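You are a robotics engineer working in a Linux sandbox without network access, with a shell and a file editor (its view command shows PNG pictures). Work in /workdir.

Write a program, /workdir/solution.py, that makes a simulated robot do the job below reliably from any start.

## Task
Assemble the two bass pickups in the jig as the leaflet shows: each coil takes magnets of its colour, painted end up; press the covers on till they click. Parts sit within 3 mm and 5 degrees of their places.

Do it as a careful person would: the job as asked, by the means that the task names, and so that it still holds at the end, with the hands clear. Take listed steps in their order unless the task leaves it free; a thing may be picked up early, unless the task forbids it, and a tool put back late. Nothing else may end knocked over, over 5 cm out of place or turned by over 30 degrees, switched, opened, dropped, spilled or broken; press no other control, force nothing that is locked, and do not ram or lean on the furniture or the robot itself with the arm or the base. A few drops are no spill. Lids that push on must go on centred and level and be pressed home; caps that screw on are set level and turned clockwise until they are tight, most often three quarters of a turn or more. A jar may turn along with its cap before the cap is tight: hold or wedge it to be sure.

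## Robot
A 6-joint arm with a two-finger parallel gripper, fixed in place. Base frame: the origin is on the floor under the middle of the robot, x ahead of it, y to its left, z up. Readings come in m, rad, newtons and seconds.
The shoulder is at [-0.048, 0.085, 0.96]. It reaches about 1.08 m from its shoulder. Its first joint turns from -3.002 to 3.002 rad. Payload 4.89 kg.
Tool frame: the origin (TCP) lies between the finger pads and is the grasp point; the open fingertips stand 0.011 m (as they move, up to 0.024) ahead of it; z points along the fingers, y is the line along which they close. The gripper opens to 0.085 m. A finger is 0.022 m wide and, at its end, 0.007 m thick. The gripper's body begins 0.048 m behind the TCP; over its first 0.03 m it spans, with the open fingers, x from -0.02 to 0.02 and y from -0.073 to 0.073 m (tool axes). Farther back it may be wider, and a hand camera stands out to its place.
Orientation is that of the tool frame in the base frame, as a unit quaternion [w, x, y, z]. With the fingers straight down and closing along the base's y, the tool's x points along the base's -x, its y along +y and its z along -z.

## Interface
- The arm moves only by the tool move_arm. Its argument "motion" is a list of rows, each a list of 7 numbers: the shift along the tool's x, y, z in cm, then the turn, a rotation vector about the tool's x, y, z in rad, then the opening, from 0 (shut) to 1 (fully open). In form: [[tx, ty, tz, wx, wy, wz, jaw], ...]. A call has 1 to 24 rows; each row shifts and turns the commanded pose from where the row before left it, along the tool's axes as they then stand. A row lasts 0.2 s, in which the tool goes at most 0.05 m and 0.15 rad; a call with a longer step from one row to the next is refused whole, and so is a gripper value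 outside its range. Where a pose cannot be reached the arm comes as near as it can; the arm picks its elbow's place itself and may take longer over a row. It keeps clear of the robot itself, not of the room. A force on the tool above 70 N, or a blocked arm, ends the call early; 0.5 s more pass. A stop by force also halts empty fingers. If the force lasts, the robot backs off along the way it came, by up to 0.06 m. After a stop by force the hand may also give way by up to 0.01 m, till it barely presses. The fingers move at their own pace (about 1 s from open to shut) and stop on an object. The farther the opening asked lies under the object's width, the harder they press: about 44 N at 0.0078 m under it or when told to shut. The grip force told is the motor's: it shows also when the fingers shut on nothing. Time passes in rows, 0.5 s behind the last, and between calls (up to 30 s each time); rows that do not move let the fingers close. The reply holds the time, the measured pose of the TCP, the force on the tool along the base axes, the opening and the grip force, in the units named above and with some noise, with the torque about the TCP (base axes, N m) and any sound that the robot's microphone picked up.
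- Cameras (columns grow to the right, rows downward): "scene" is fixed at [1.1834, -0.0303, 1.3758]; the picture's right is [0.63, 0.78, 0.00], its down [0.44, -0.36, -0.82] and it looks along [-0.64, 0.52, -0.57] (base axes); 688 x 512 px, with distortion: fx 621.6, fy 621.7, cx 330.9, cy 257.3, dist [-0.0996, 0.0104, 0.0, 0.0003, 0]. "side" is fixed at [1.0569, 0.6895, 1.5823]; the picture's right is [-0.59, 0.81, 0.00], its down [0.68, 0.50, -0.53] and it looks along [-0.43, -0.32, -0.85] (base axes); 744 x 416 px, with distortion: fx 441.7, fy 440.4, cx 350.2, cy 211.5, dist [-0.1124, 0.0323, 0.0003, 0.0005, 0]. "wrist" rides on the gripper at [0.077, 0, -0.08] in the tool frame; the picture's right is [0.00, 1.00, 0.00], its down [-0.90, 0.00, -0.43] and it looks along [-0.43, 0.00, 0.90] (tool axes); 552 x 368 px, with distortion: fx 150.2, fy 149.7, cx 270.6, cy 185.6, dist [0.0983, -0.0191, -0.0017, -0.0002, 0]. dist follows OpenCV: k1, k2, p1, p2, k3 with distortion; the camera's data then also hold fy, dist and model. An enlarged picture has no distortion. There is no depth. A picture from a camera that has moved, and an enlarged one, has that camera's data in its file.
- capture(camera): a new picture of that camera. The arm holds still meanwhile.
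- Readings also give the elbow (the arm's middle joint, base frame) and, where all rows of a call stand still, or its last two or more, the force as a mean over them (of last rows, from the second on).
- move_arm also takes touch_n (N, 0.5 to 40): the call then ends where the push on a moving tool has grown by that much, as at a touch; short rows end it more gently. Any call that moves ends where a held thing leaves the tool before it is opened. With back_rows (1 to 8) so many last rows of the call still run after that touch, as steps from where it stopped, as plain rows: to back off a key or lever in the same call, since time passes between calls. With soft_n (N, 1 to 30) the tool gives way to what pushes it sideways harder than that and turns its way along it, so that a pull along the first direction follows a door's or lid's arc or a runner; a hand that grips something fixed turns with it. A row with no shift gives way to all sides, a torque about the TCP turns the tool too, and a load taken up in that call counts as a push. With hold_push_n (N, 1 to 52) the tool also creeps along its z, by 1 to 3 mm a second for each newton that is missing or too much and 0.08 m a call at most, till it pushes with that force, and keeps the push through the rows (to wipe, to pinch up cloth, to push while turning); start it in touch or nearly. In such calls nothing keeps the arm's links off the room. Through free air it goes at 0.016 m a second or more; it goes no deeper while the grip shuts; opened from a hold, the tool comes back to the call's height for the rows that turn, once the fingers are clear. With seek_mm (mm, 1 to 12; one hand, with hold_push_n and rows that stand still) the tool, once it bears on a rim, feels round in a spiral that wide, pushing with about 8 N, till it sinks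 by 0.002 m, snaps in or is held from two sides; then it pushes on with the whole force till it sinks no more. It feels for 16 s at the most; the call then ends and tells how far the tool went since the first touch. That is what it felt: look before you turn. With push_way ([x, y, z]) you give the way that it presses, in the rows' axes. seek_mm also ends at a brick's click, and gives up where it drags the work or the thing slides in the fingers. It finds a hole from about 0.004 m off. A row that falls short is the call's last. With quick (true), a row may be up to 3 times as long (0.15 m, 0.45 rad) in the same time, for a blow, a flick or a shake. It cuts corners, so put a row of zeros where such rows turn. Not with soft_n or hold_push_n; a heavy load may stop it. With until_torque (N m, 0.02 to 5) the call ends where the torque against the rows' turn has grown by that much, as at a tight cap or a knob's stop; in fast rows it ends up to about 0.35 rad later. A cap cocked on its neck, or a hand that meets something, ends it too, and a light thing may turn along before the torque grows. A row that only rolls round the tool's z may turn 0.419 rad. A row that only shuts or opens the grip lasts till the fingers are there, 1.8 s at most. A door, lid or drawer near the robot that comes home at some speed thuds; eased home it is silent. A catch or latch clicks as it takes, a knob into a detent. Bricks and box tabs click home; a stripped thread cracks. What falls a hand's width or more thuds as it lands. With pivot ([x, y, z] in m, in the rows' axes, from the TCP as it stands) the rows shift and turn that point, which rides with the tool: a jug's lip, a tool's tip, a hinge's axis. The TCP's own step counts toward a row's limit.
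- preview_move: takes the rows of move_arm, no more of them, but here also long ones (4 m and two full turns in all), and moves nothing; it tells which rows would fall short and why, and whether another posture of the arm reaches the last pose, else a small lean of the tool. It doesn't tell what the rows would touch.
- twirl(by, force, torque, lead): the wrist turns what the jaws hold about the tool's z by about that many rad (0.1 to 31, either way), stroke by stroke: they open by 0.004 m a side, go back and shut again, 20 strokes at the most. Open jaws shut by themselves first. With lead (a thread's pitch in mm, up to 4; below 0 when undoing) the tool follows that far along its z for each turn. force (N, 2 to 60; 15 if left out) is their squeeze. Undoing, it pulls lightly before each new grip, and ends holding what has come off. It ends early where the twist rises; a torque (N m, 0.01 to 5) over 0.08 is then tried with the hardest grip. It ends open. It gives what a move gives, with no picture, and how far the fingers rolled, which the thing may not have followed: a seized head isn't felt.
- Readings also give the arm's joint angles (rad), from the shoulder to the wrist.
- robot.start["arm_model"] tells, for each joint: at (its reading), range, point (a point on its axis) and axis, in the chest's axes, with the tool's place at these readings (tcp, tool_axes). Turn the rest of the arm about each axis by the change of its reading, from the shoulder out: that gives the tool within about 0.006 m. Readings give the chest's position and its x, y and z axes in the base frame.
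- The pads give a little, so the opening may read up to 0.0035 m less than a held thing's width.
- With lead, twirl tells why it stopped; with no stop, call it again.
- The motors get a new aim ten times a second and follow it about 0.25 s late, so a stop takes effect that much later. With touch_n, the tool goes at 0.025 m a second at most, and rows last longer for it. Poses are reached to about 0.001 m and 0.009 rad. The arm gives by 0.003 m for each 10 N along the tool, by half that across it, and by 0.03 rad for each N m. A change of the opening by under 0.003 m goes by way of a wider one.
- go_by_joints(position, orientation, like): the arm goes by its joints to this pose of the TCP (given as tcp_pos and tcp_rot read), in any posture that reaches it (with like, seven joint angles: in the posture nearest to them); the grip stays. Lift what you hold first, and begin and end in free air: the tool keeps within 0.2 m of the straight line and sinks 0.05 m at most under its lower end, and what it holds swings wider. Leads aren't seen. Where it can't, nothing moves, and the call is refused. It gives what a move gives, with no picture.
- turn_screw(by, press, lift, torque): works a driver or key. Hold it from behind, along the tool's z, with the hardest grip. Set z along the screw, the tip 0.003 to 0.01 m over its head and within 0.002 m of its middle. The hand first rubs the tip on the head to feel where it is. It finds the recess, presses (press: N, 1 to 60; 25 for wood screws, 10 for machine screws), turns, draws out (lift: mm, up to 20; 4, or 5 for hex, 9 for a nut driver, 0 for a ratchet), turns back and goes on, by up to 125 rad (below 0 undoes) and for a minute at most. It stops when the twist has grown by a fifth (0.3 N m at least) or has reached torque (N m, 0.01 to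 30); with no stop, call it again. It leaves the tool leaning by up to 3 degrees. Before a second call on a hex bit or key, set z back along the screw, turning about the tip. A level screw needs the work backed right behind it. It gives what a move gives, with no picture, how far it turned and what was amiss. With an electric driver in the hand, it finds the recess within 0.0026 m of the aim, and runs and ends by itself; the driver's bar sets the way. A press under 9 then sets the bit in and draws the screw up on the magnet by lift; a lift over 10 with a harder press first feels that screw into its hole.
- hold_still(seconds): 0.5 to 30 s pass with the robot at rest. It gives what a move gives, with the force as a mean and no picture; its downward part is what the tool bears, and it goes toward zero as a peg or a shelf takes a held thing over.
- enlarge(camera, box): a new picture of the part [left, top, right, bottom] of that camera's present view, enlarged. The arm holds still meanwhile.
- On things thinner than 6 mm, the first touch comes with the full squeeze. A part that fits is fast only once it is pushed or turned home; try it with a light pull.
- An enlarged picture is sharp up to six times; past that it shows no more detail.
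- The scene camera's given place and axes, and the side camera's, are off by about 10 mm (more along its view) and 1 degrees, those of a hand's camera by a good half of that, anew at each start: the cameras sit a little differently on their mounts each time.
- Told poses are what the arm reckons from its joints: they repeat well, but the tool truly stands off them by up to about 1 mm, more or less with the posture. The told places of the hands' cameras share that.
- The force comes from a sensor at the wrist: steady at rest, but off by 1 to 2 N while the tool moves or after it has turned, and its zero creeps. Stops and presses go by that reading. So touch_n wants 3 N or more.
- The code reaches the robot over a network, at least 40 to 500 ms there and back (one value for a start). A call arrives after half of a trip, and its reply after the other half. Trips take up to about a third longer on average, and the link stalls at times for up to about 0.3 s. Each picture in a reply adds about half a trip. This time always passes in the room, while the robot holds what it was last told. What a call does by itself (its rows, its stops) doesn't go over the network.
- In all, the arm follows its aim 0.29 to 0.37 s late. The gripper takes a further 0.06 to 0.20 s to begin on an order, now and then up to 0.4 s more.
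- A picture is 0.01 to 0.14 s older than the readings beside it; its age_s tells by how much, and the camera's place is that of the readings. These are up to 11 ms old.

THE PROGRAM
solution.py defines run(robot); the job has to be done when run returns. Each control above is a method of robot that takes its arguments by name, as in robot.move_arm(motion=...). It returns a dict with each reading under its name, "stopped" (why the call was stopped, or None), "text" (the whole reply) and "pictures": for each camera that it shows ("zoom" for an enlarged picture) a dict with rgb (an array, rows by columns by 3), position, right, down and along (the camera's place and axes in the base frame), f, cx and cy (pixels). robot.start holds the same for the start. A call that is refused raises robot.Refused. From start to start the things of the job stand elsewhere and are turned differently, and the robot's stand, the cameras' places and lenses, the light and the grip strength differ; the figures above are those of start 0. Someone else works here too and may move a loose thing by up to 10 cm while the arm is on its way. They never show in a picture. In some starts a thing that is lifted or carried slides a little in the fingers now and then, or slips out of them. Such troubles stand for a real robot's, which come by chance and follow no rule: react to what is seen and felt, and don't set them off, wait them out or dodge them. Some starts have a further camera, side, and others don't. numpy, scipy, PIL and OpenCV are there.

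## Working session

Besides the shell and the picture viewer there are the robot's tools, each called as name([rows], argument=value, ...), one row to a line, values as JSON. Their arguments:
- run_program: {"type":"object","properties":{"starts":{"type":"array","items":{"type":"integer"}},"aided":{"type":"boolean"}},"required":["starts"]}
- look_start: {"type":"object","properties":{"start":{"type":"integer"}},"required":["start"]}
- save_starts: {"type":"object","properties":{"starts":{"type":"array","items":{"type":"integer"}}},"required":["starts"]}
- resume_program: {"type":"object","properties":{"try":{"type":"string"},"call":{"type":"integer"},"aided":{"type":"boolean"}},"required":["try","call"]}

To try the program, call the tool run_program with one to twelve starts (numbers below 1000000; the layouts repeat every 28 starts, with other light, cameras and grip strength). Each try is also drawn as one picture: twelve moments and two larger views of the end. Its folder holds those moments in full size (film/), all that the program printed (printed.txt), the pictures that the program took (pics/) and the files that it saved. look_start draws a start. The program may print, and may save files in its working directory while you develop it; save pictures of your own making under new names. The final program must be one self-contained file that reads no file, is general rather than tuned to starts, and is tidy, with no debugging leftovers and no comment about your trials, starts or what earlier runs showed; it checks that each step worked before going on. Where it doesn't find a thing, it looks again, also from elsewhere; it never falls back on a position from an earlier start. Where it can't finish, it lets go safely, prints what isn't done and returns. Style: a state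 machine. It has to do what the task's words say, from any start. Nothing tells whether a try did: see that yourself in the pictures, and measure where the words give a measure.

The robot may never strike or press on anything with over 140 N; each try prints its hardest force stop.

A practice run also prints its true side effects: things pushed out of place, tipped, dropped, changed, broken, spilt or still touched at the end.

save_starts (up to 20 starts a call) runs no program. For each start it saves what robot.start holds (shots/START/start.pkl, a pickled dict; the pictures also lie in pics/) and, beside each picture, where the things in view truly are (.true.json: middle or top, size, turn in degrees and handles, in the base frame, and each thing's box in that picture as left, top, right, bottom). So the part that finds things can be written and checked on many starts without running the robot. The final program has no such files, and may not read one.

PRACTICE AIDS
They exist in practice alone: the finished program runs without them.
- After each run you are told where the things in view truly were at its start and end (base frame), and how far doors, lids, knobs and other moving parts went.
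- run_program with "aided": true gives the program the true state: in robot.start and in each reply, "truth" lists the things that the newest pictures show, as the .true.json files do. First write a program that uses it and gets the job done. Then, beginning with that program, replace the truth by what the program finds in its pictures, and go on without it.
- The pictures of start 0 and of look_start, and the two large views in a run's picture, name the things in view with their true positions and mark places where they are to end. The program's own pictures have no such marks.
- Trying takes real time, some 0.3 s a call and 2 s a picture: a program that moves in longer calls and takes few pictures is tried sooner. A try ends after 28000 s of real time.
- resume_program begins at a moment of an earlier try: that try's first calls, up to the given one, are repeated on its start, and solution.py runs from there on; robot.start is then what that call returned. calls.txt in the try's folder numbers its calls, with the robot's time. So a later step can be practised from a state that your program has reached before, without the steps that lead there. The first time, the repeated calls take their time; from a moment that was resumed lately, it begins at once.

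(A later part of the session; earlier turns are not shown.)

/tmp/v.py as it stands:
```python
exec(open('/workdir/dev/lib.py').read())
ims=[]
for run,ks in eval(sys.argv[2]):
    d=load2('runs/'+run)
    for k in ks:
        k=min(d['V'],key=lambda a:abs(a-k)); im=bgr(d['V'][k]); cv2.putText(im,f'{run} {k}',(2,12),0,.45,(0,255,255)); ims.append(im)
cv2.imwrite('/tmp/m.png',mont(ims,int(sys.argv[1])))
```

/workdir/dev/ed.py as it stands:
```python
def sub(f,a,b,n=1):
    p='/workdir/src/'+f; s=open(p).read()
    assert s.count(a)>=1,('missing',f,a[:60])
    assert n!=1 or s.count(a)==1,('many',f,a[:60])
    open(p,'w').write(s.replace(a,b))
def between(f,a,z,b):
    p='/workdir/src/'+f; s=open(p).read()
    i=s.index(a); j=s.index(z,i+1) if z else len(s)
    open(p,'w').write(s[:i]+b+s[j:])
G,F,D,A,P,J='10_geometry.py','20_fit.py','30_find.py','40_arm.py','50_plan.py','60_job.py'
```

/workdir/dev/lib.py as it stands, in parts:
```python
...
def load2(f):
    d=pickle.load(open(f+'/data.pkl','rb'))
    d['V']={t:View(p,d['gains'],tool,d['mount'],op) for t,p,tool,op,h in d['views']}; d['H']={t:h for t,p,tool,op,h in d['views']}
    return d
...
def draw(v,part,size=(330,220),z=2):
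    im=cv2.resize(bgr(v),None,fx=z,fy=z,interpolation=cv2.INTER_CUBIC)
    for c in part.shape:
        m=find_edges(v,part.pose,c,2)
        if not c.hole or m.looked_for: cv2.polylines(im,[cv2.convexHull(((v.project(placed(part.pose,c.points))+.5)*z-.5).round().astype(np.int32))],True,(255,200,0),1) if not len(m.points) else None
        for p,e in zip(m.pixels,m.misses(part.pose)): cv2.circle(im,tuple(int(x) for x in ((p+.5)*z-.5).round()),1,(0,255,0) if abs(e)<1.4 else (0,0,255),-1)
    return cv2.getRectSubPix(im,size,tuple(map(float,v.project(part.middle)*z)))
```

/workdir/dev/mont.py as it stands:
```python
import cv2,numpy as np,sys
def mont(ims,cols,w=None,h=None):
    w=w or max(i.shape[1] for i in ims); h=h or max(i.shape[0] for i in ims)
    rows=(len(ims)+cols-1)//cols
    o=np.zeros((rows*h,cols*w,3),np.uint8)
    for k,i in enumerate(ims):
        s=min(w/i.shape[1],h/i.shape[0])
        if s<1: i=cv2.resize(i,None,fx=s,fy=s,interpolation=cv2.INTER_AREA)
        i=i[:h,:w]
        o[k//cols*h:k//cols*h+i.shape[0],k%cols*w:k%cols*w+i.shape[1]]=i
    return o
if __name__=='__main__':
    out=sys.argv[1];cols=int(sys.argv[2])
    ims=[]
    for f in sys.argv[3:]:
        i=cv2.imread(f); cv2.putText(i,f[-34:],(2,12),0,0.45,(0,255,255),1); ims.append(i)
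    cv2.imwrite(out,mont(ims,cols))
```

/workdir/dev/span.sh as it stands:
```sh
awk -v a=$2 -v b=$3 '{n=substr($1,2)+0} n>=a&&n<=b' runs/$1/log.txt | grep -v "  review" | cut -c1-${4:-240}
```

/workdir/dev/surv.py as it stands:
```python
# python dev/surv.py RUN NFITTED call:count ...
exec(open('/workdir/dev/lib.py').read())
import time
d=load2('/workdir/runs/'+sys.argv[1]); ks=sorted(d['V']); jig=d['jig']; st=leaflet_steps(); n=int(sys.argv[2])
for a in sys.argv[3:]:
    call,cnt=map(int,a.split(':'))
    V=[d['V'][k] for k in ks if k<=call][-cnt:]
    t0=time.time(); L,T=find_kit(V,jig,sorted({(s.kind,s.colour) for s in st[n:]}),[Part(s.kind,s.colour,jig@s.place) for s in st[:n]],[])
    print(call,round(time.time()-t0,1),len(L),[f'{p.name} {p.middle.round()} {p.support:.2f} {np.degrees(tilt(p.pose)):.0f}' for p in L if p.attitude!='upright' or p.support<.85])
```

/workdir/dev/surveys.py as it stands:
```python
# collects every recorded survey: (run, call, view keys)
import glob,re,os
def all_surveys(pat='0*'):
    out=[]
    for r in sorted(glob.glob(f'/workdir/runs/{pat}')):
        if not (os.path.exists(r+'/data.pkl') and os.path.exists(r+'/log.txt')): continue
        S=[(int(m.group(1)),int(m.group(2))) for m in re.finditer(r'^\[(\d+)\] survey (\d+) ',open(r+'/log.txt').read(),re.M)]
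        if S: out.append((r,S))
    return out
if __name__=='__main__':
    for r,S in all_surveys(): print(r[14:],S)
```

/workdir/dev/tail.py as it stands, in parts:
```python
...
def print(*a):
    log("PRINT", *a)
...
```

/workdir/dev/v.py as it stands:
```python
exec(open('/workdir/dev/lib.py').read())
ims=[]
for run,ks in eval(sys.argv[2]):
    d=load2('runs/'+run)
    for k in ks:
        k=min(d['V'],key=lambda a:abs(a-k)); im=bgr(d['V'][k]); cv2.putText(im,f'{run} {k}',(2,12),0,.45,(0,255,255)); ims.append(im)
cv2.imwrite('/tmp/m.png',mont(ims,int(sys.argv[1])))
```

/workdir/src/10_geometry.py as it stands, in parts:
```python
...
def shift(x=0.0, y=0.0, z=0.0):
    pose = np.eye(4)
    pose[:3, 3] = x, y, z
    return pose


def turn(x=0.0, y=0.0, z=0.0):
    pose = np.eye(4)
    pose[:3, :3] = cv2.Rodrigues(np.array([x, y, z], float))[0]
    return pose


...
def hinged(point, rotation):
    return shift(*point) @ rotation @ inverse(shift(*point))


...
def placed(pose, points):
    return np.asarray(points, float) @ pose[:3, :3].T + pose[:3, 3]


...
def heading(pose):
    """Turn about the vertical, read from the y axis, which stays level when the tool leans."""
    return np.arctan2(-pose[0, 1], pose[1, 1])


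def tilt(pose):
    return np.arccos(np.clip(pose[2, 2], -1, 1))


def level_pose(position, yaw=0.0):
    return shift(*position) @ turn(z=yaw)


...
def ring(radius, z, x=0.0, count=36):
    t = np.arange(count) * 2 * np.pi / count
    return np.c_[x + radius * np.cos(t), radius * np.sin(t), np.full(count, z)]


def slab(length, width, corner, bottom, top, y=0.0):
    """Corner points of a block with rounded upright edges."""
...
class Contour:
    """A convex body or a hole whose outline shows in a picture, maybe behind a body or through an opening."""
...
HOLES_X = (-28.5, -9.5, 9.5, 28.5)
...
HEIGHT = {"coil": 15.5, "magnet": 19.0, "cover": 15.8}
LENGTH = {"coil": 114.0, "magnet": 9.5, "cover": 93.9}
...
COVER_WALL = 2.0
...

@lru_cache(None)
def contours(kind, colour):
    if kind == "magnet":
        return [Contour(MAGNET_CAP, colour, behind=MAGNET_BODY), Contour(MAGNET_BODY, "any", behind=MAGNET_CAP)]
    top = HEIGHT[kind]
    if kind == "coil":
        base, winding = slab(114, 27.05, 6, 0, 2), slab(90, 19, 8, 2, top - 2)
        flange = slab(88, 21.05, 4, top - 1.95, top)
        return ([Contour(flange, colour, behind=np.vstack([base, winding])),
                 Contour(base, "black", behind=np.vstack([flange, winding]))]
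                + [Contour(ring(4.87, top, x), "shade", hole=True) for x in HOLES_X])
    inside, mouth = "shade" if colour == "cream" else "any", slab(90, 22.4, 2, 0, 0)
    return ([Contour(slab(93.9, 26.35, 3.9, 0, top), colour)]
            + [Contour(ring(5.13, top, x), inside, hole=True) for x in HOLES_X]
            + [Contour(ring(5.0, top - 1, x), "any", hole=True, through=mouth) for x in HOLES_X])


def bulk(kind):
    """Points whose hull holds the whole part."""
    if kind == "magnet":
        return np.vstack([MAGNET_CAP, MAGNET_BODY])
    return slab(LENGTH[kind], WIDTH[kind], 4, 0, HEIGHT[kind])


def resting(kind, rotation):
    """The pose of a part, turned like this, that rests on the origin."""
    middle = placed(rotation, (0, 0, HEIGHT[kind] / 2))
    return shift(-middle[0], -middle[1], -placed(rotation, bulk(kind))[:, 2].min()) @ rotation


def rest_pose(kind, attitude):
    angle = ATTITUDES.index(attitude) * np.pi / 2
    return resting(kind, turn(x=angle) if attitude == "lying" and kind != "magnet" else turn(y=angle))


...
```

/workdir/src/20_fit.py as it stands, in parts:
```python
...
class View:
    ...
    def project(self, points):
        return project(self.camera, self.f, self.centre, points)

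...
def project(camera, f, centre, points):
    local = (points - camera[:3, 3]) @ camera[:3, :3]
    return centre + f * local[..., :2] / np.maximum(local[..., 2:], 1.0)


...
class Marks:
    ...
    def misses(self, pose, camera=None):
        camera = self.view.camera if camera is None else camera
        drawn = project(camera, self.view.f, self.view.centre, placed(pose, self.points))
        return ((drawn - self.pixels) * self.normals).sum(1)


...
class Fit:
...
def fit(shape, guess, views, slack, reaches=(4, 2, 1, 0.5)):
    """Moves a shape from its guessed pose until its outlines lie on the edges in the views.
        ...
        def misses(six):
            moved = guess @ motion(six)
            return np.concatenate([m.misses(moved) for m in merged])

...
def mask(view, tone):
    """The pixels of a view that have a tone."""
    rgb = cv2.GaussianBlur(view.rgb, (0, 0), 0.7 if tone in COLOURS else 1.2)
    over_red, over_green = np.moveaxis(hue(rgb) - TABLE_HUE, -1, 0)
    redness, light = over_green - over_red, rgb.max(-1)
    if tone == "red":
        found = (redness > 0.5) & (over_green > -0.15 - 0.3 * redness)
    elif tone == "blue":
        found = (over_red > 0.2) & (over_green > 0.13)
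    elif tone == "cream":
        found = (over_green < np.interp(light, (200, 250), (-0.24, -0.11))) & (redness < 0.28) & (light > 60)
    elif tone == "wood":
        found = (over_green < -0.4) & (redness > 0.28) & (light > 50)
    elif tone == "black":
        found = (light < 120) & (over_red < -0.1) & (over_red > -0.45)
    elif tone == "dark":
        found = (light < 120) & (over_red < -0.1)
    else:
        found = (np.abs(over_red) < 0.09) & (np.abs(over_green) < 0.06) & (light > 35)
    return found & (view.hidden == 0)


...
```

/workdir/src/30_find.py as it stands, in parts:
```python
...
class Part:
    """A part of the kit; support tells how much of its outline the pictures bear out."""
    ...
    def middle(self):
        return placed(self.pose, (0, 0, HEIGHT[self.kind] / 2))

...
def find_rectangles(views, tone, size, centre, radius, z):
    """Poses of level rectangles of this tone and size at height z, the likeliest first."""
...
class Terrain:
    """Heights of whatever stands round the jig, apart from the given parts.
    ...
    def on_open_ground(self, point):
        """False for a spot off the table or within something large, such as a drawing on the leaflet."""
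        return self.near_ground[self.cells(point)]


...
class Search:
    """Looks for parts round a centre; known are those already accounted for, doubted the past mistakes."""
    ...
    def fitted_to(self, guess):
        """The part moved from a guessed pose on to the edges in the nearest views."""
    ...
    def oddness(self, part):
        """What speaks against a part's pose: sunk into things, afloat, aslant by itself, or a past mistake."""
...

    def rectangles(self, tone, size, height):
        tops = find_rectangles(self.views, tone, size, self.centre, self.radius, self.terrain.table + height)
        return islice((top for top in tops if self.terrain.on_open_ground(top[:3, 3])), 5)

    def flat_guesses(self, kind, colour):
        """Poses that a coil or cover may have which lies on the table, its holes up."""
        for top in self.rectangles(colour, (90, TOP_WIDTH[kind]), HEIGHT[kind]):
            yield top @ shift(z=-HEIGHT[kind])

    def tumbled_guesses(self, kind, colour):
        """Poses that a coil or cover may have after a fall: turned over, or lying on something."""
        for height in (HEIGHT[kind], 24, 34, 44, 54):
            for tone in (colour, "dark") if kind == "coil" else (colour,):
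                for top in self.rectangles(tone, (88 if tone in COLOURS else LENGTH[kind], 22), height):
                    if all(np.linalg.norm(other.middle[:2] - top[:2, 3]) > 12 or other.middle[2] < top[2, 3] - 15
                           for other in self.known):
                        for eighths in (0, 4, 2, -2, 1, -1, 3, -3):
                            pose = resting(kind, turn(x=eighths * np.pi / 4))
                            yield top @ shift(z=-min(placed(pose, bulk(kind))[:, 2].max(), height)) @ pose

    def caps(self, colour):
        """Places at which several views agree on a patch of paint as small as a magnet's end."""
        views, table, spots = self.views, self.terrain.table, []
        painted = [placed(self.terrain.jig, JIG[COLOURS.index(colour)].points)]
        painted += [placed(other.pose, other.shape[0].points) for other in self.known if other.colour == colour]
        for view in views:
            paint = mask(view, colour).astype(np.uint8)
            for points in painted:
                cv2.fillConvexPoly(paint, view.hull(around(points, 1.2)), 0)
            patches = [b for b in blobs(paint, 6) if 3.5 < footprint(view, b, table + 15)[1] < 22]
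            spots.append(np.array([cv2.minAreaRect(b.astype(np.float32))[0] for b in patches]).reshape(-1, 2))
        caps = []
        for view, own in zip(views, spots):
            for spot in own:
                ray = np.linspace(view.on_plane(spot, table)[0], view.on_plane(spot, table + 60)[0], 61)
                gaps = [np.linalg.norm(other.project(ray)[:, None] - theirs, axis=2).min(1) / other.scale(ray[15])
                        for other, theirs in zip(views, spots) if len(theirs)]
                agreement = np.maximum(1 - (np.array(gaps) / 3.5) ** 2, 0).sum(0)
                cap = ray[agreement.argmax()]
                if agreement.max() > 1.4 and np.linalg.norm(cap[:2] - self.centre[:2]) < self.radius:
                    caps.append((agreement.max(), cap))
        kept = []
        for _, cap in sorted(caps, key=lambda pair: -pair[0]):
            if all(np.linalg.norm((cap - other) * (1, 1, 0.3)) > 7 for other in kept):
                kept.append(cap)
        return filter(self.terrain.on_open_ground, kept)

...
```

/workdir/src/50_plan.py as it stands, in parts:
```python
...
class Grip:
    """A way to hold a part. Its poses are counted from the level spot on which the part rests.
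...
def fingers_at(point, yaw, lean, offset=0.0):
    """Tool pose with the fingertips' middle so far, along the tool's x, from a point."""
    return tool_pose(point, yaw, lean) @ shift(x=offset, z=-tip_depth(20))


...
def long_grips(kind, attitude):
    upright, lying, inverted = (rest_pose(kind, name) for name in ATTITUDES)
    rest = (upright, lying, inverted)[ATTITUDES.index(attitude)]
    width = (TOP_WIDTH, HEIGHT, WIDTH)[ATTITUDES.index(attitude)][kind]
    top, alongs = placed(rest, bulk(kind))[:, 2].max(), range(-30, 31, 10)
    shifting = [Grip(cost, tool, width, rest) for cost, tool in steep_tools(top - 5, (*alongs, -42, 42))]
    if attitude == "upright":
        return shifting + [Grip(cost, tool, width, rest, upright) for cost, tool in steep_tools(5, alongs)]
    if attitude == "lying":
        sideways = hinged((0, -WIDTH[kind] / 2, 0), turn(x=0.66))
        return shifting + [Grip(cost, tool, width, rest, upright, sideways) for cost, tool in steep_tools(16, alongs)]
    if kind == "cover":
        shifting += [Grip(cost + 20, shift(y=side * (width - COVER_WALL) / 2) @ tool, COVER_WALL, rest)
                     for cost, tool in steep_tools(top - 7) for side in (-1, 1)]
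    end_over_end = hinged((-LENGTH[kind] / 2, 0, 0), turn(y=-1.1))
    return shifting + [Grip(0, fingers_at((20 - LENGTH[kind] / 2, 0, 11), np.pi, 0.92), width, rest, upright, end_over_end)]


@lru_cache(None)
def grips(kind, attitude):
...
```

View /tmp/m.png

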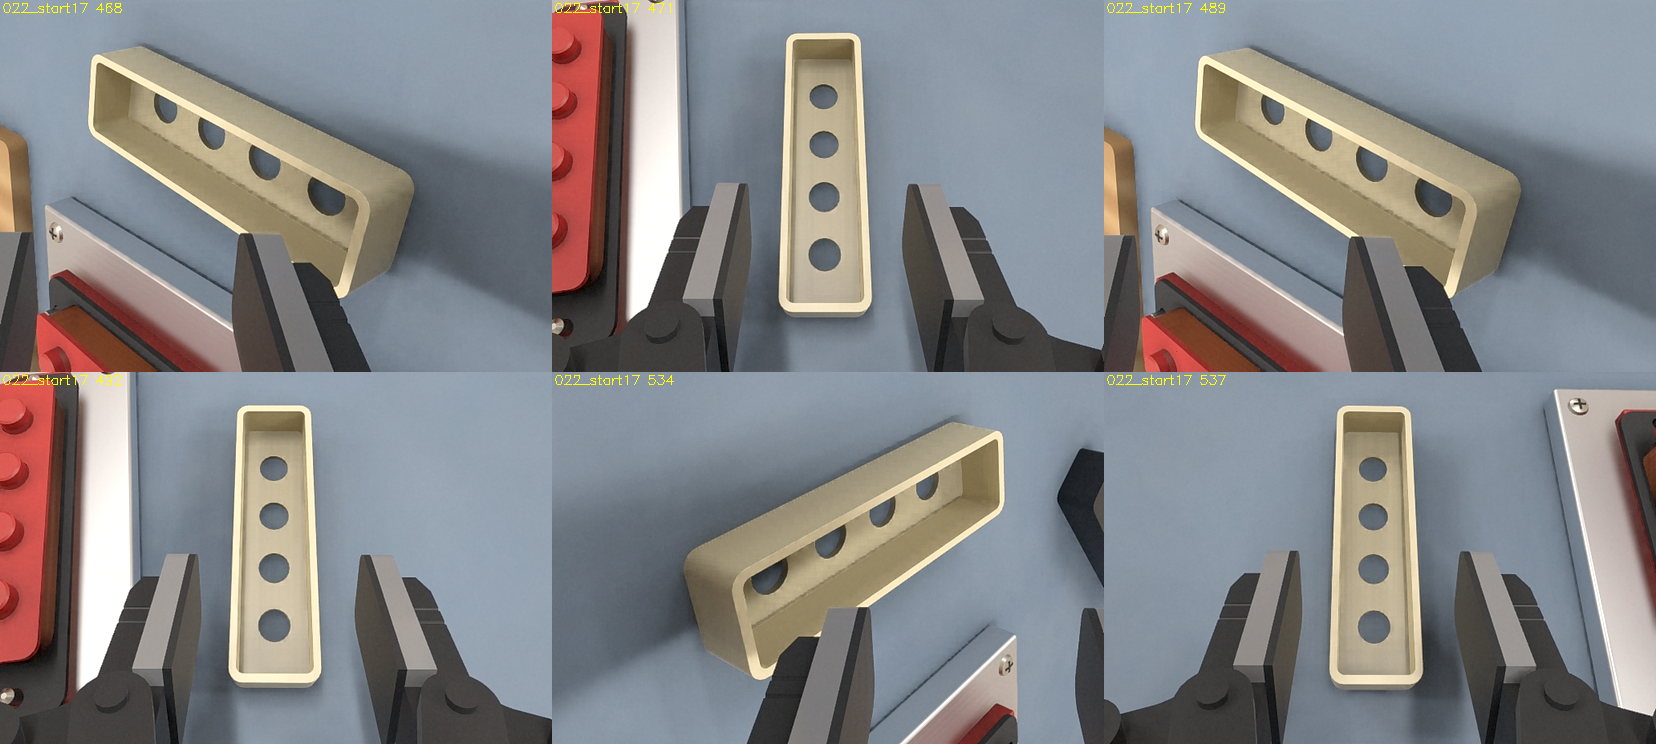

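```bash
cd /workdir && cat > /tmp/t.py <<'E'
exec(open('/workdir/dev/lib.py').read())
d=load2('runs/022_start17'); ims=[]
for ks,mid,yaw in (((468,471),(554.8,392,748.8),3.0),((534,537),(549.5,369.9,749),0)):
    V=[d['V'][k] for k in ks]
    p=Part('cover','cream',level_pose((mid[0],mid[1],740.3),yaw)@rest_pose('cover','inverted'))
    f=fit([c for c in p.shape if not c.hole],p.pose,V,(5,5,5,.15,.1,.1),(6,4,2))
    f=fit(p.shape,f.pose,V,(5,5,5,.15,.1,.1),(2,1,.5)); p.pose=f.pose
    print(p.middle,f.shares,np.degrees(tilt(p.pose)))
    for v in V:
        g=fit(p.shape,p.pose,[v],(.3,.3,.3,0,0,0),(.7,.5)); print(g.shares)
        ims.append(draw(v,p,(800,640),2))
cv2.imwrite('/tmp/m.png',mont(ims,2))
E
python /tmp/t.py
```

```text
[555.6  392.31 747.98] [0.66 0.99] 179.49658664501496
[0.2 1. ]
[0.85 1.  ]
[550.   369.59 748.86] [0.53 1.  ] 179.31105712613885
[0.23 1.  ]
[0.9 1. ]
```

View /tmp/m.png

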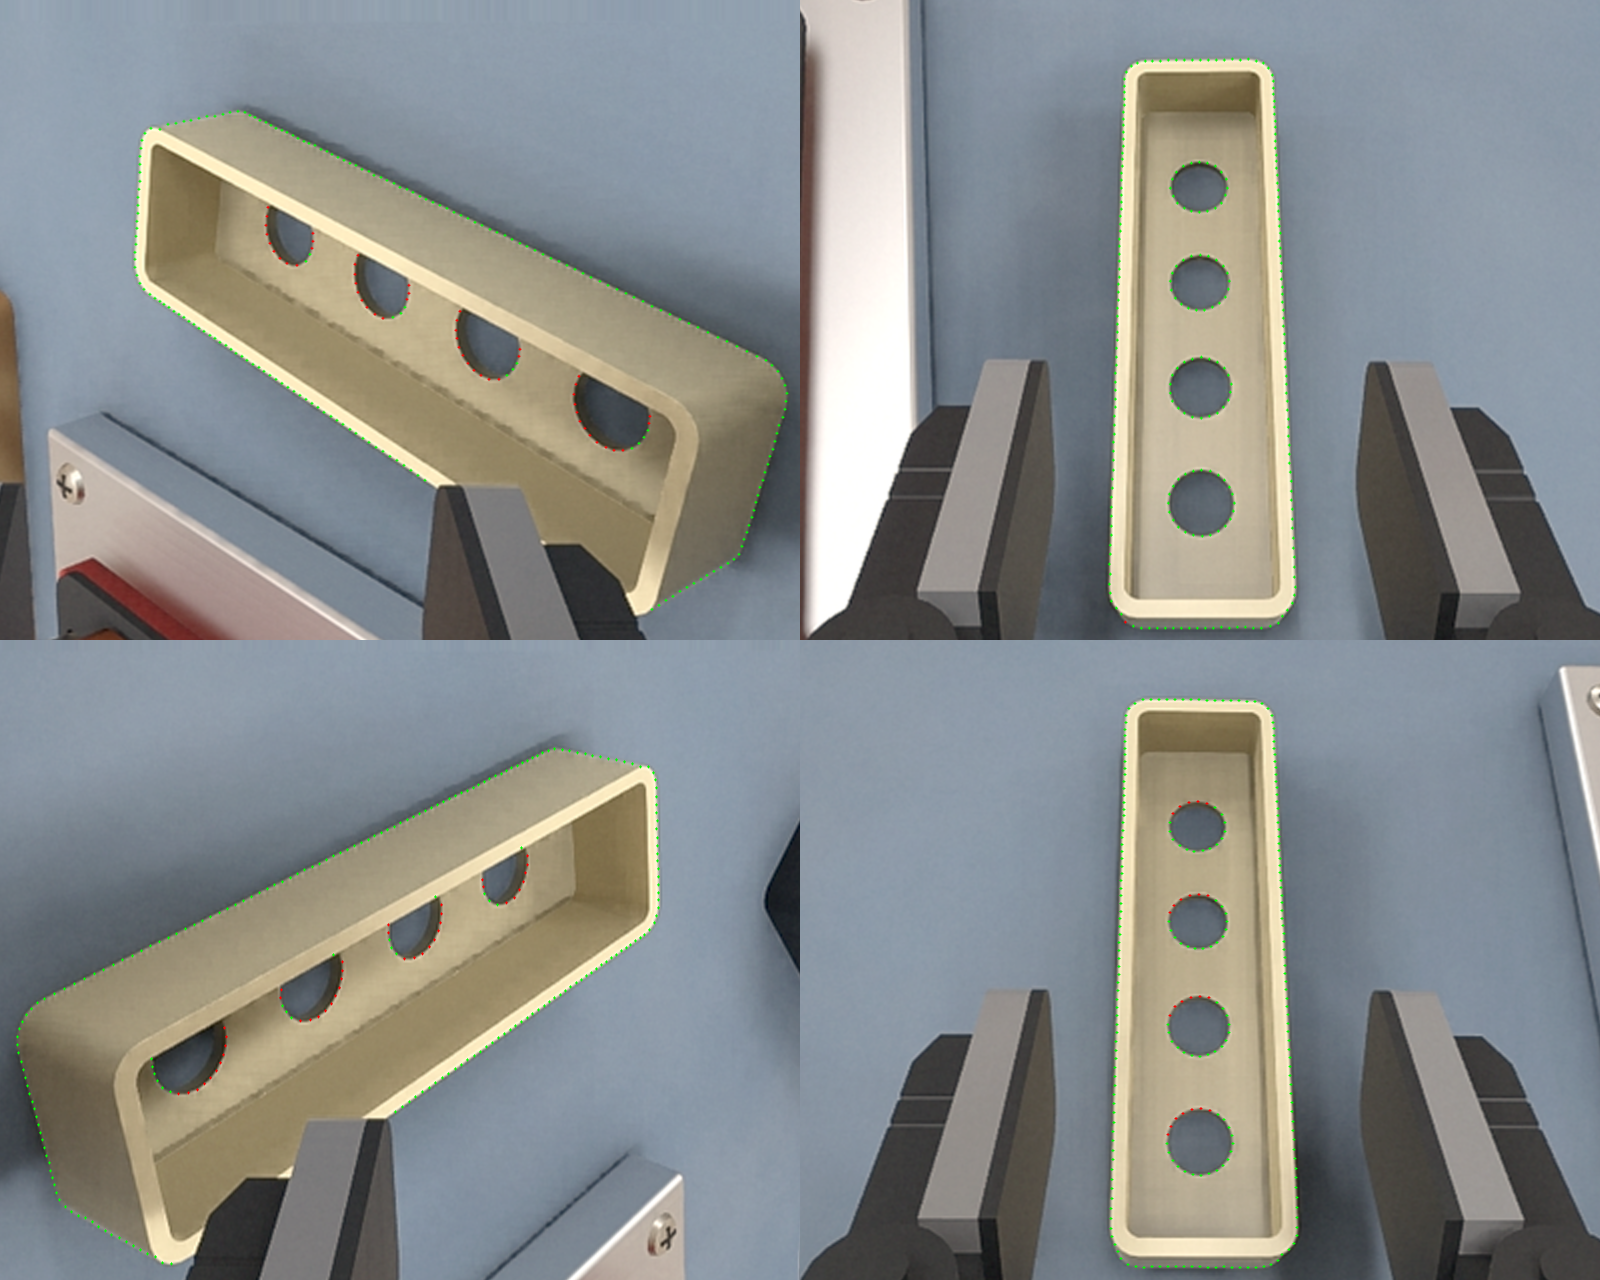

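```bash
cd /workdir && cat > /tmp/t.py <<'E'
exec(open('/workdir/dev/lib.py').read())
d=load2('runs/022_start17'); ims=[]
top=HEIGHT['cover']; mouth=slab(90, 22.4, 2, 0, 0)
for th in (1,1.3,1.5,1.8,2,2.3):
  for r in (4.9,5,5.1,5.2):
    out=[]
    shape=[Contour(slab(93.9, 26.35, 3.9, 0, top), 'cream')]+[Contour(ring(r, top - th, x), "any", hole=True, through=mouth) for x in HOLES_X]
    for ks,mid,yaw in (((468,471),(554.8,392,748.8),3.0),((534,537),(549.5,369.9,749),0),((510,512),(554.8,392,748.8),3.0)):
        V=[d['V'][min(d['V'],key=lambda a:abs(a-k))] for k in ks]
        pose=level_pose((mid[0],mid[1],740.3),yaw)@rest_pose('cover','inverted')
        f=fit(shape[:1],pose,V,(5,5,5,.15,.1,.1),(6,4,2))
        f=fit(shape,f.pose,V,(5,5,5,.15,.1,.1),(2,1,.5))
        out.append((f.shares,round(np.sqrt(np.mean(np.concatenate([m.misses(f.pose) for m in f.marks])**2)),2)))
    print(th,r,out)
E
python /tmp/t.py
```

```text
1 4.9 [(array([0.55, 1.  ]), np.float64(1.06)), (array([0.48, 1.  ]), np.float64(1.03)), (array([0.57, 1.  ]), np.float64(0.88))]
1 5 [(array([0.66, 0.99]), np.float64(0.99)), (array([0.53, 1.  ]), np.float64(0.93)), (array([0.64, 1.  ]), np.float64(0.76))]
1 5.1 [(array([0.66, 0.99]), np.float64(0.91)), (array([0.63, 0.99]), np.float64(0.86)), (array([0.71, 1.  ]), np.float64(0.67))]
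1 5.2 [(array([0.65, 0.99]), np.float64(0.88)), (array([0.67, 0.96]), np.float64(0.81)), (array([0.77, 1.  ]), np.float64(0.62))]
1.3 4.9 [(array([0.68, 1.  ]), np.float64(0.91)), (array([0.52, 1.  ]), np.float64(0.86)), (array([0.62, 1.  ]), np.float64(0.74))]
1.3 5 [(array([0.74, 0.99]), np.float64(0.8)), (array([0.61, 1.  ]), np.float64(0.74)), (array([0.75, 1.  ]), np.float64(0.6))]
1.3 5.1 [(array([0.7, 1. ]), np.float64(0.71)), (array([0.76, 1.  ]), np.float64(0.65)), (array([0.88, 1.  ]), np.float64(0.49))]
1.3 5.2 [(array([0.69, 1.  ]), np.float64(0.67)), (array([0.92, 0.96]), np.float64(0.61)), (array([0.99, 1.  ]), np.float64(0.44))]
1.5 4.9 [(array([0.69, 1.  ]), np.float64(0.79)), (array([0.58, 1.  ]), np.float64(0.74)), (array([0.69, 1.  ]), np.float64(0.66))]
1.5 5 [(array([0.76, 0.99]), np.float64(0.67)), (array([0.75, 1.  ]), np.float64(0.62)), (array([0.84, 1.  ]), np.float64(0.51))]
1.5 5.1 [(array([0.82, 1.  ]), np.float64(0.58)), (array([0.99, 1.  ]), np.float64(0.52)), (array([1., 1.]), np.float64(0.37))]
1.5 5.2 [(array([0.86, 1.  ]), np.float64(0.54)), (array([0.99, 0.98]), np.float64(0.49)), (array([1., 1.]), np.float64(0.33))]
1.8 4.9 [(array([0.81, 1.  ]), np.float64(0.64)), (array([0.79, 1.  ]), np.float64(0.6)), (array([0.96, 1.  ]), np.float64(0.55))]
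1.8 5 [(array([0.97, 1.  ]), np.float64(0.52)), (array([0.97, 1.  ]), np.float64(0.47)), (array([1., 1.]), np.float64(0.37))]
1.8 5.1 [(array([1., 1.]), np.float64(0.42)), (array([0.99, 1.  ]), np.float64(0.4)), (array([1., 1.]), np.float64(0.22))]
1.8 5.2 [(array([1., 1.]), np.float64(0.39)), (array([0.99, 1.  ]), np.float64(0.37)), (array([1., 1.]), np.float64(0.21))]
2 4.9 [(array([0.91, 1.  ]), np.float64(0.58)), (array([0.85, 1.  ]), np.float64(0.53)), (array([0.99, 1.  ]), np.float64(0.5))]
2 5 [(array([1., 1.]), np.float64(0.46)), (array([0.99, 1.  ]), np.float64(0.42)), (array([1., 1.]), np.float64(0.32))]
2 5.1 [(array([1., 1.]), np.float64(0.37)), (array([1., 1.]), np.float64(0.32)), (array([1., 1.]), np.float64(0.18))]
2 5.2 [(array([1., 1.]), np.float64(0.34)), (array([1., 1.]), np.float64(0.3)), (array([1., 1.]), np.float64(0.17))]
2.3 4.9 [(array([0.82, 1.  ]), np.float64(0.57)), (array([0.86, 1.  ]), np.float64(0.52)), (array([0.94, 1.  ]), np.float64(0.48))]
2.3 5 [(array([1., 1.]), np.float64(0.45)), (array([0.99, 1.  ]), np.float64(0.45)), (array([1., 1.]), np.float64(0.32))]
2.3 5.1 [(array([1., 1.]), np.float64(0.39)), (array([0.99, 1.  ]), np.float64(0.39)), (array([1., 1.]), np.float64(0.21))]
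2.3 5.2 [(array([1.  , 0.99]), np.float64(0.39)), (array([1., 1.]), np.float64(0.38)), (array([1., 1.]), np.float64(0.24))]
```

```bash
cd /workdir && cat > /tmp/e.py <<'E'
exec(open('/workdir/dev/ed.py').read())
sub(G,'ring(5.0, top - 1, x)','ring(5.13, top - COVER_WALL, x)')
between(P,"    end_over_end = hinged(","\n\n@lru_cache(None)\ndef grips",'''    end_over_end = hinged((-LENGTH[kind] / 2, 0, 0), turn(y=-1.1))
    at_end = fingers_at((20 - LENGTH[kind] / 2, 0, 11), np.pi, 0.92)
    return shifting + [Grip(0, turn(z=yaw) @ at_end, width, turn(z=yaw) @ rest, upright, end_over_end)
                       for yaw in (0, np.pi)]
''')
E
python /tmp/e.py; sh dev/span.sh 022_start14 30 100 400 | head -20; python dev/v.py 3 "[('022_start14',[53,55,57,59,61,63])]"
```

```text
[38] survey 6 blue coil [334 517 749] 1.00 0; red coil [394 272 748] 1.00 1; black cover [485 581 749] 1.00 0; cream cover [606 271 749] 1.00 0; blue magnet [719 426 751] 0.98 0; blue magnet [568 362 751] 1.00 0; blue magnet [705 249 750] 1.00 0; blue magnet [415 519 750] 1.00 0; red magnet [594 578 751] 1.00 0; red magnet [454 330 751] 1.00 0; red magnet [396 555 751] 1.00 0; red magnet [644 357 
[38] choose blue coil [333.82 517.27 748.68] cost 0.34 yaw 1.91 lean [-0.13 -0.05] upright False 32.00
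[42]   again [('upright', 0.99)]
[42]   shows 1.00
[42]   shows 0.99
[42] examine [-0.01  0.04 -0.22] foot 0.00 tilt 0.01 0.99
[45] grasp 20.80 17.20 [-0.4  0.1  0.3] held [ 0.24  0.   29.39]
[46] PRINT DROP blue coil [-52.  40.  30.]
[47] PRINT carry: dropped on purpose
[51] PRINT TRUE blue pickup coil [480. 574. 752.] tilt 103
[63] survey 6 red coil [394 272 748] 1.00 0; cream cover [605 271 749] 1.00 0; blue magnet [718 425 751] 0.97 0; blue magnet [567 362 750] 0.98 0; blue magnet [704 249 750] 1.00 0; blue magnet [415 519 751] 1.00 0; red magnet [594 577 750] 1.00 0; red magnet [453 330 751] 1.00 0; red magnet [395 555 751] 1.00 0; red magnet [644 357 751] 1.00 0
[81] survey 15 red coil [394 272 748] 1.00 0; cream cover [606 271 749] 0.96 1; blue magnet [718 425 751] 0.96 0; blue magnet [568 361 751] 1.00 0; blue magnet [705 249 750] 0.96 0; blue magnet [415 519 750] 0.95 0; red magnet [594 577 750] 1.00 0; red magnet [644 357 751] 1.00 0; red magnet [453 330 751] 0.99 0; red magnet [396 555 751] 1.00 0
[81] PRINT survey: no loose blue coil is in sight
[97] survey 6 red coil [394 272 748] 1.00 0; cream cover [606 271 750] 0.99 0; blue magnet [719 425 751] 0.98 0; blue magnet [568 362 751] 0.98 0; blue magnet [415 519 750] 1.00 0; blue magnet [704 249 751] 1.00 0; red magnet [595 577 751] 1.00 0; red magnet [454 330 751] 1.00 0; red magnet [396 555 750] 1.00 0; red magnet [644 357 752] 1.00 0; red magnet [521 561 750] 0.65 180
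```

View /tmp/m.png

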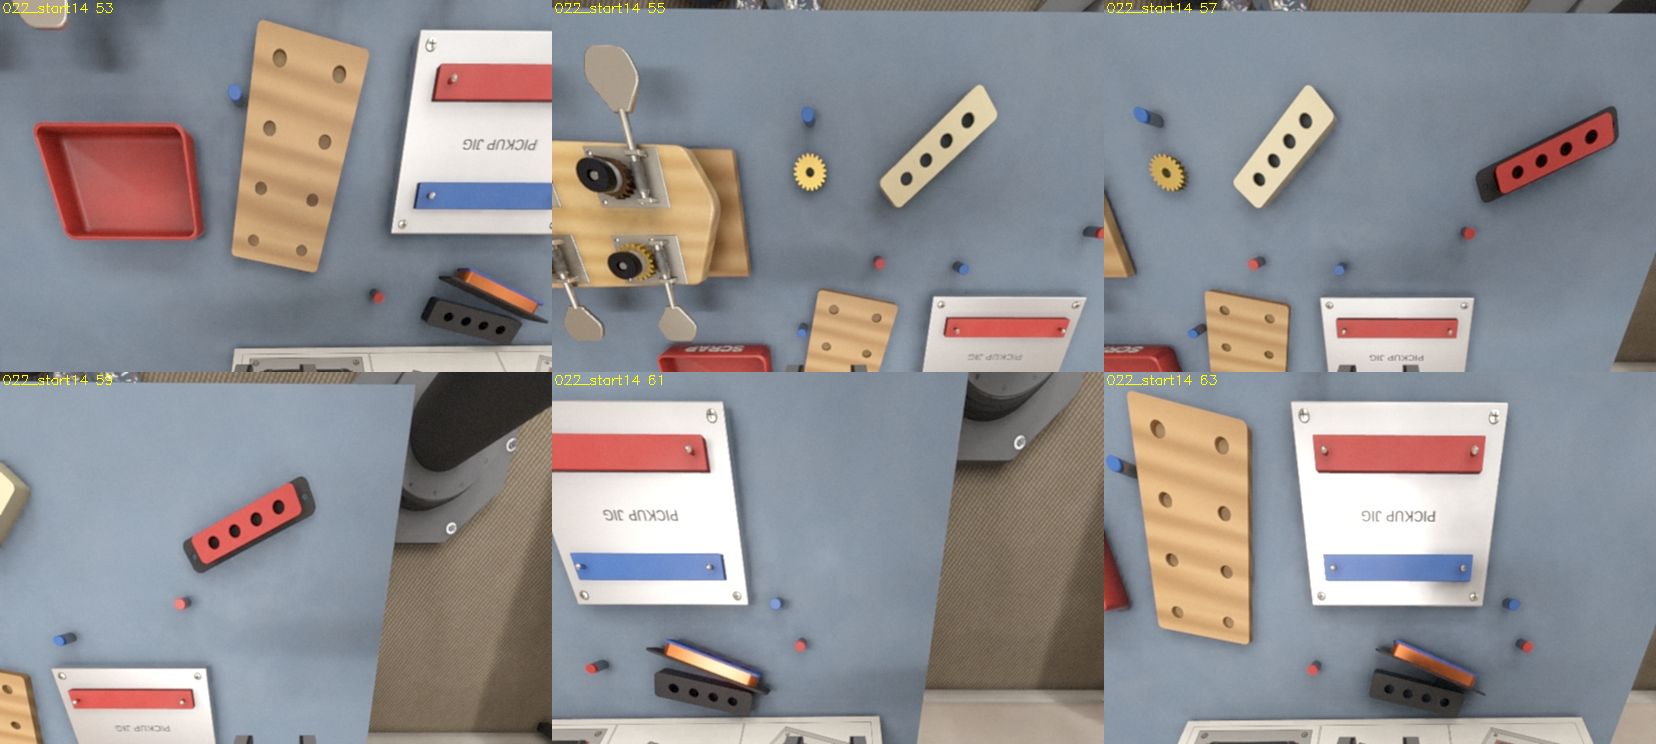

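```bash
cd /workdir && cat > /tmp/t.py <<'E'
exec(open('/workdir/dev/lib.py').read())
d=load2('runs/022_start14'); ks=sorted(d['V']); jig=d['jig']
V=[d['V'][k] for k in ks if k<=63][-6:]
S=Search(V,Terrain(V,jig,[]),jig[:3,3],400)
print('black flat',[t[:3,3] for t in S.flat_guesses('cover','black')])
print('raw',[t[:3,3] for t in find_rectangles(V,'black',(90,26.3),jig[:3,3],400,755.8)])
for g in S.flat_guesses('cover','black'):
    p=S.fitted_to(Part('cover','black',g))
    if p: print(p.middle,p.support,S.oddness(p))
for tone in ('blue','dark','wood'):
  for size in ((88,22),(88,12)):
    print(tone,size,[(t[:3,3],round(np.degrees(heading(t)))) for t in S.rectangles(tone,size,24)])
ims=[]
for sgn in (1,-1):
  for yaw in (157,):
    g=level_pose((480,574,740),np.radians(yaw))@resting('coil',turn(x=sgn*np.radians(100)))
    p=S.fitted_to(Part('coil','blue',g)); print(p.middle,p.support,S.oddness(p),np.degrees(tilt(p.pose)), fit(p.shape,p.pose,[V[0],V[4],V[5]],(1,1,1,.01,.01,.01),(1,.5)).shares)
    ims+=[draw(v,p,(520,340),3) for v in (V[0],V[4],V[5])]
for tone in ('black','wood'): ims+=[cv2.getRectSubPix(cv2.resize(cv2.cvtColor(mask(v,tone).astype(np.uint8)*255,8),None,fx=3,fy=3),(520,340),tuple(map(float,v.project(p.middle)*3))) for v in (V[0],V[4],V[5])]
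cv2.imwrite('/tmp/m.png',mont(ims,3))
E
python /tmp/t.py
```

```text
black flat [array([262.03, 233.96, 740.54]), array([524.03, 595.96, 740.54]), array([464.03, 611.96, 740.54]), array([262.03, 199.96, 740.54]), array([264.03, 269.96, 740.54])]
raw [array([494.03, 603.96, 755.8 ]), array([230.03, 199.96, 755.8 ]), array([262.03, 233.96, 755.8 ]), array([524.03, 595.96, 755.8 ]), array([234.03, 257.96, 755.8 ]), array([212.03, 227.96, 755.8 ]), array([464.03, 611.96, 755.8 ]), array([262.03, 199.96, 755.8 ]), array([264.03, 263.96, 755.8 ]), array([198.03, 199.96, 755.8 ]), array([854.03, 289.96, 755.8 ])]
[530.65 595.11 748.43] 0.48841497747747753 0.25
[466.5  609.94 748.77] 0.3895277387640449 0.05
blue (88, 22) [(array([497.03, 490.96, 764.54]), 0), (array([529.03, 490.96, 764.54]), 0), (array([557.03, 492.96, 764.54]), 0), (array([469.03, 488.96, 764.54]), 0)]
blue (88, 12) [(array([497.03, 490.96, 764.54]), 175), (array([529.03, 490.96, 764.54]), 5), (array([557.03, 492.96, 764.54]), 5), (array([469.03, 492.96, 764.54]), 175)]
dark (88, 22) [(array([267.03, 232.96, 764.54]), 90), (array([925.03, 374.96, 764.54]), 70), (array([269.03, 556.96, 764.54]), 90), (array([269.03, 510.96, 764.54]), 90), (array([525.03, 592.96, 764.54]), 165)]
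dark (88, 12) [(array([779.03, 328.96, 764.54]), 70), (array([417.03, 192.96, 764.54]), 0), (array([389.03, 194.96, 764.54]), 0), (array([263.03, 194.96, 764.54]), 0), (array([271.03, 232.96, 764.54]), 90)]
wood (88, 22) [(array([685.03, 532.96, 764.54]), 170), (array([771.03, 320.96, 764.54]), 90), (array([785.03, 282.96, 764.54]), 0), (array([787.03, 356.96, 764.54]), 5), (array([481.03, 572.96, 764.54]), 150)]
wood (88, 12) [(array([479.03, 572.96, 764.54]), 155), (array([683.03, 538.96, 764.54]), 170), (array([505.03, 560.96, 764.54]), 155), (array([767.03, 320.96, 764.54]), 90), (array([803.03, 276.96, 764.54]), 175)]
[480.69 578.   750.46] 0.266497975708502 0.32955063807831125 120.21817645571366 [0.11 0.6 ]
[479.14 573.28 755.7 ] 0.8299275362318841 0.09018325731716917 104.34144466300172 [0.91 0.81]
```

View /tmp/m.png

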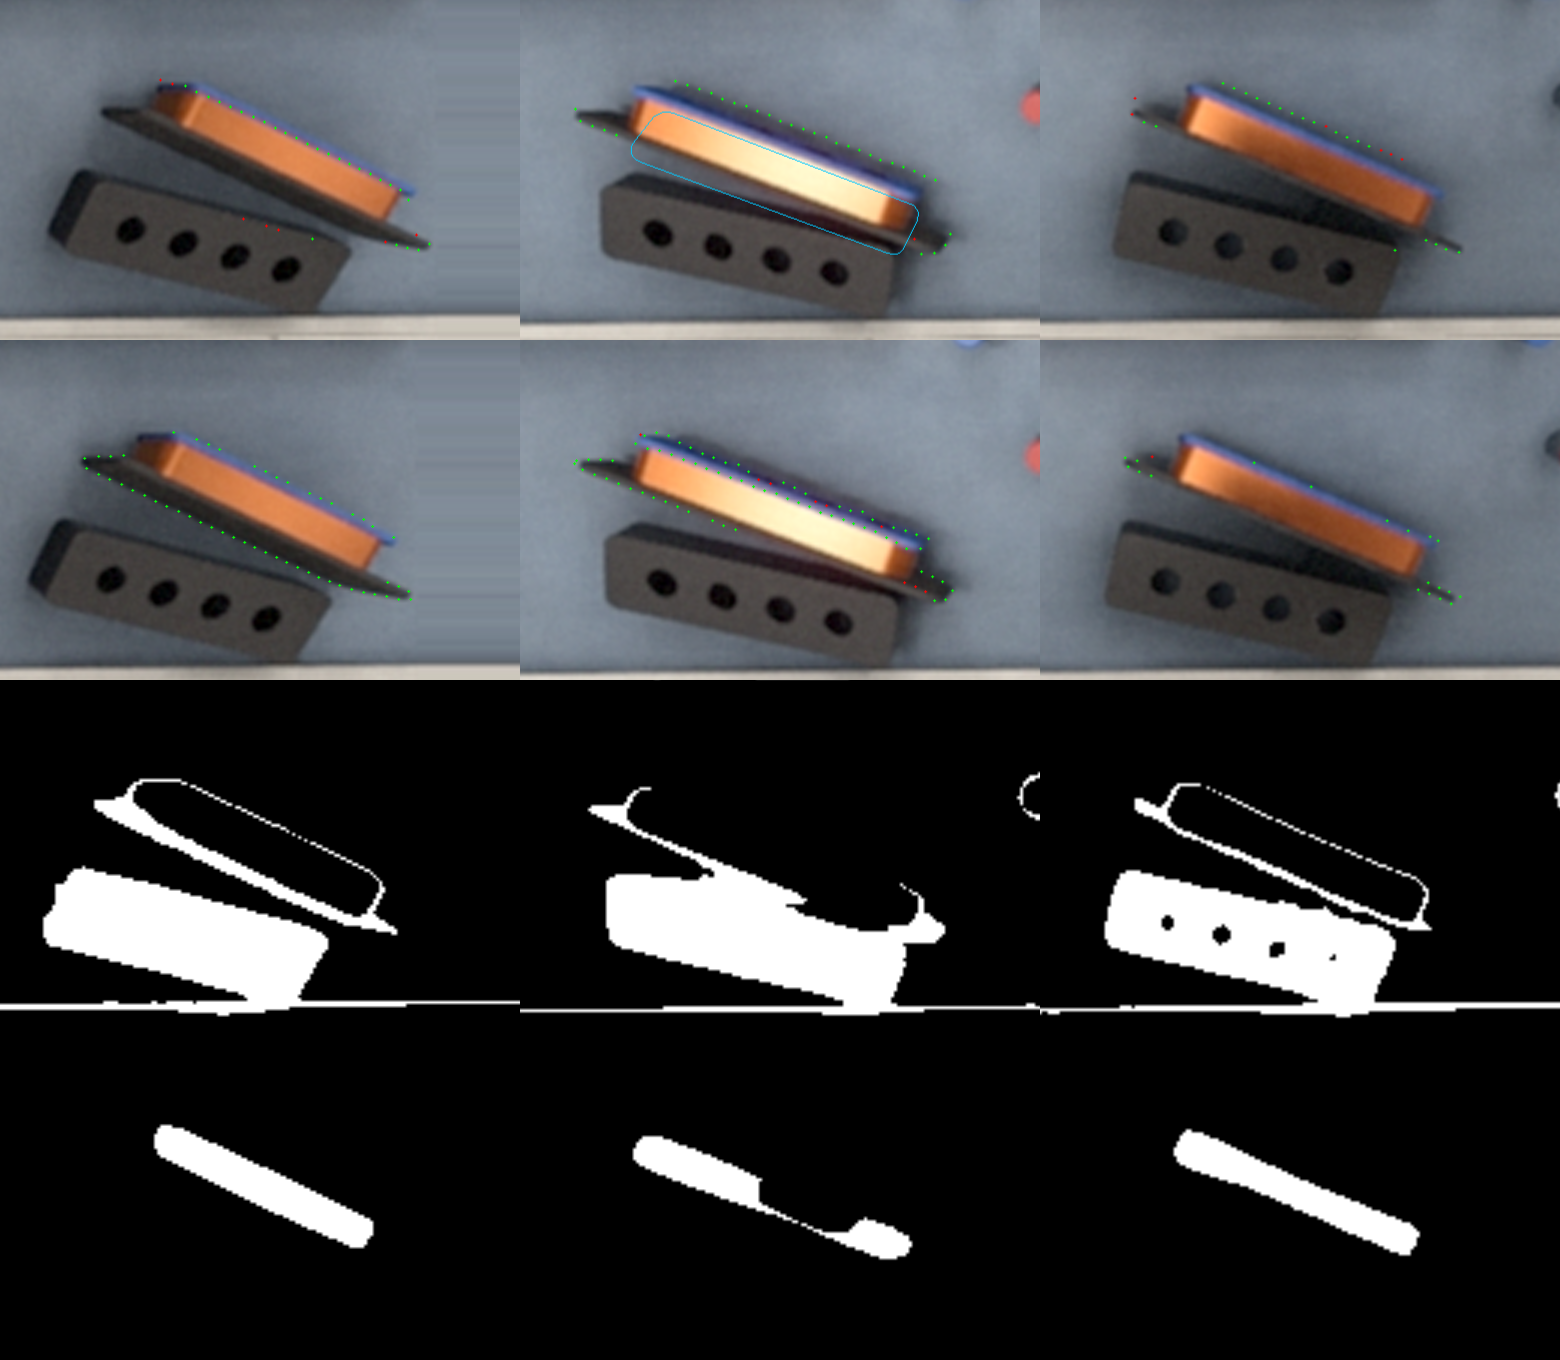

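```bash
cd /workdir && cat > /tmp/e.py <<'E'
exec(open('/workdir/dev/ed.py').read())
sub(F,'tone == "wood"','tone == "brown"')
sub(D,'"wood"','"brown"')
between(D,"    def rectangles(self","    def flat_guesses",'''    def rectangles(self, tone, size, height):
        tops = find_rectangles(self.views, tone, size, self.centre, self.radius, self.terrain.table + height)
        corners = slab(*size, 4, 0, 0)
        return islice((top for top in tops if self.terrain.on_open_ground(placed(top, corners)).mean() > 0.5), 5)

''')
between(D,"    def tumbled_guesses","    def caps",'''    def tumbled_guesses(self, kind, colour):
        """Poses that a coil or cover may have after a fall: turned over, or lying on something."""
        if kind == "coil":
            faces = ((colour, (88, 22), (0, 1, -1, 2, -2)), ("dark", (114, 22), (4, 3, -3, 2, -2)),
                     ("brown", (88, 12), (2, -2, 1, -1, 3, -3)))
        else:
            faces = ((colour, (94, 22), (0, 4, 2, -2, 1, -1, 3, -3)),)
        for height in (HEIGHT[kind], 24, 34, 44, 54):
            for tone, size, eighths in faces:
                for top in self.rectangles(tone, size, height):
                    if all(np.linalg.norm(other.middle[:2] - top[:2, 3]) > 12 or other.middle[2] < top[2, 3] - 15
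                           for other in self.known):
                        for pose in (resting(kind, turn(x=k * np.pi / 4)) for k in eighths):
                            yield top @ shift(z=-min(placed(pose, bulk(kind))[:, 2].max(), height)) @ pose

''')
E
python /tmp/e.py; python dev/surv.py 022_start14 0 63:6 81:15; cat dev/bench.py; grep -h "PRINT TRUE.*coil" runs/02[012]*/log.txt
```

```text
63 24.8 12 ['blue coil [479. 573. 755.] 0.81 104']
81 41.7 12 ['blue coil [479. 573. 757.] 0.79 105']
exec(open('/workdir/dev/lib.py').read())
import time
from surveys import all_surveys
pat=sys.argv[1] if len(sys.argv)>1 else '0*'
ims=[]
for r,S in all_surveys(pat):
    d=load2(r); n=int(r.split('start')[1]); ks=sorted(d['V'])
    for call,cnt in [s for s in S if s[0]<57]:
        V=[d['V'][k] for k in ks if k<=call][-cnt:]
        t0=time.time(); L,T=find_kit(V,d['jig'],sorted({(s.kind,s.colour) for s in leaflet_steps()}),[],[]); dt=time.time()-t0
        tr=truth(n); miss=[]; extra=list(L); sup={}
        for t in tr:
            w=t['name'].split(); c=np.array(t['centre'])*1000
            m=[p for p in extra if p.name==w[0]+' '+w[-1] and np.linalg.norm(p.middle-c)<5]
            if m: extra.remove(m[0]); sup.setdefault(m[0].kind if m[0].attitude=='upright' else m[0].attitude,[]).append(m[0].support)
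            else: miss.append((t['name'],c.round().tolist()))
        print(r[14:],cnt,f'{dt:.1f}s',{k:round(float(min(v)),2) for k,v in sup.items()},'MISS' if miss else '',miss or '','EXTRA' if extra else '',[f'{p.name} {p.middle.round()} {p.support:.2f} {p.attitude}' for p in extra] or '')
        if len(ims)<12 and (cnt==15 or n in (21,16,25,10,5)):
            im=cv2.applyColorMap(np.clip(T.height*3,0,255).astype(np.uint8),cv2.COLORMAP_JET); im[T.bare]=(60,60,60); im=cv2.resize(im,None,fx=2,fy=2,interpolation=0)
            im=im[::-1].copy(); cv2.putText(im,f'{r[14:]} {cnt}',(3,14),0,.5,(255,255,255)); ims.append(im)
if ims: cv2.imwrite('/tmp/m.png',mont(ims,4))
[54] PRINT TRUE blue pickup coil [522. 400. 760.] tilt 180
[128] PRINT TRUE red pickup coil [514. 411. 767.] tilt 26
[54] PRINT TRUE blue pickup coil [557. 450. 755.] tilt 171
[54] PRINT TRUE blue pickup coil [441. 505. 764.] tilt 103
[128] PRINT TRUE red pickup coil [506. 498. 760.] tilt 180
[152] PRINT TRUE red pickup coil [380. 415. 748.] tilt 180
[340] PRINT TRUE blue pickup coil [515. 543. 771.] tilt 19
[51] PRINT TRUE blue pickup coil [480. 574. 752.] tilt 103
[51] PRINT TRUE blue pickup coil [625. 420. 764.] tilt 23
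[99] PRINT TRUE red pickup coil [582. 405. 758.] tilt 11
```

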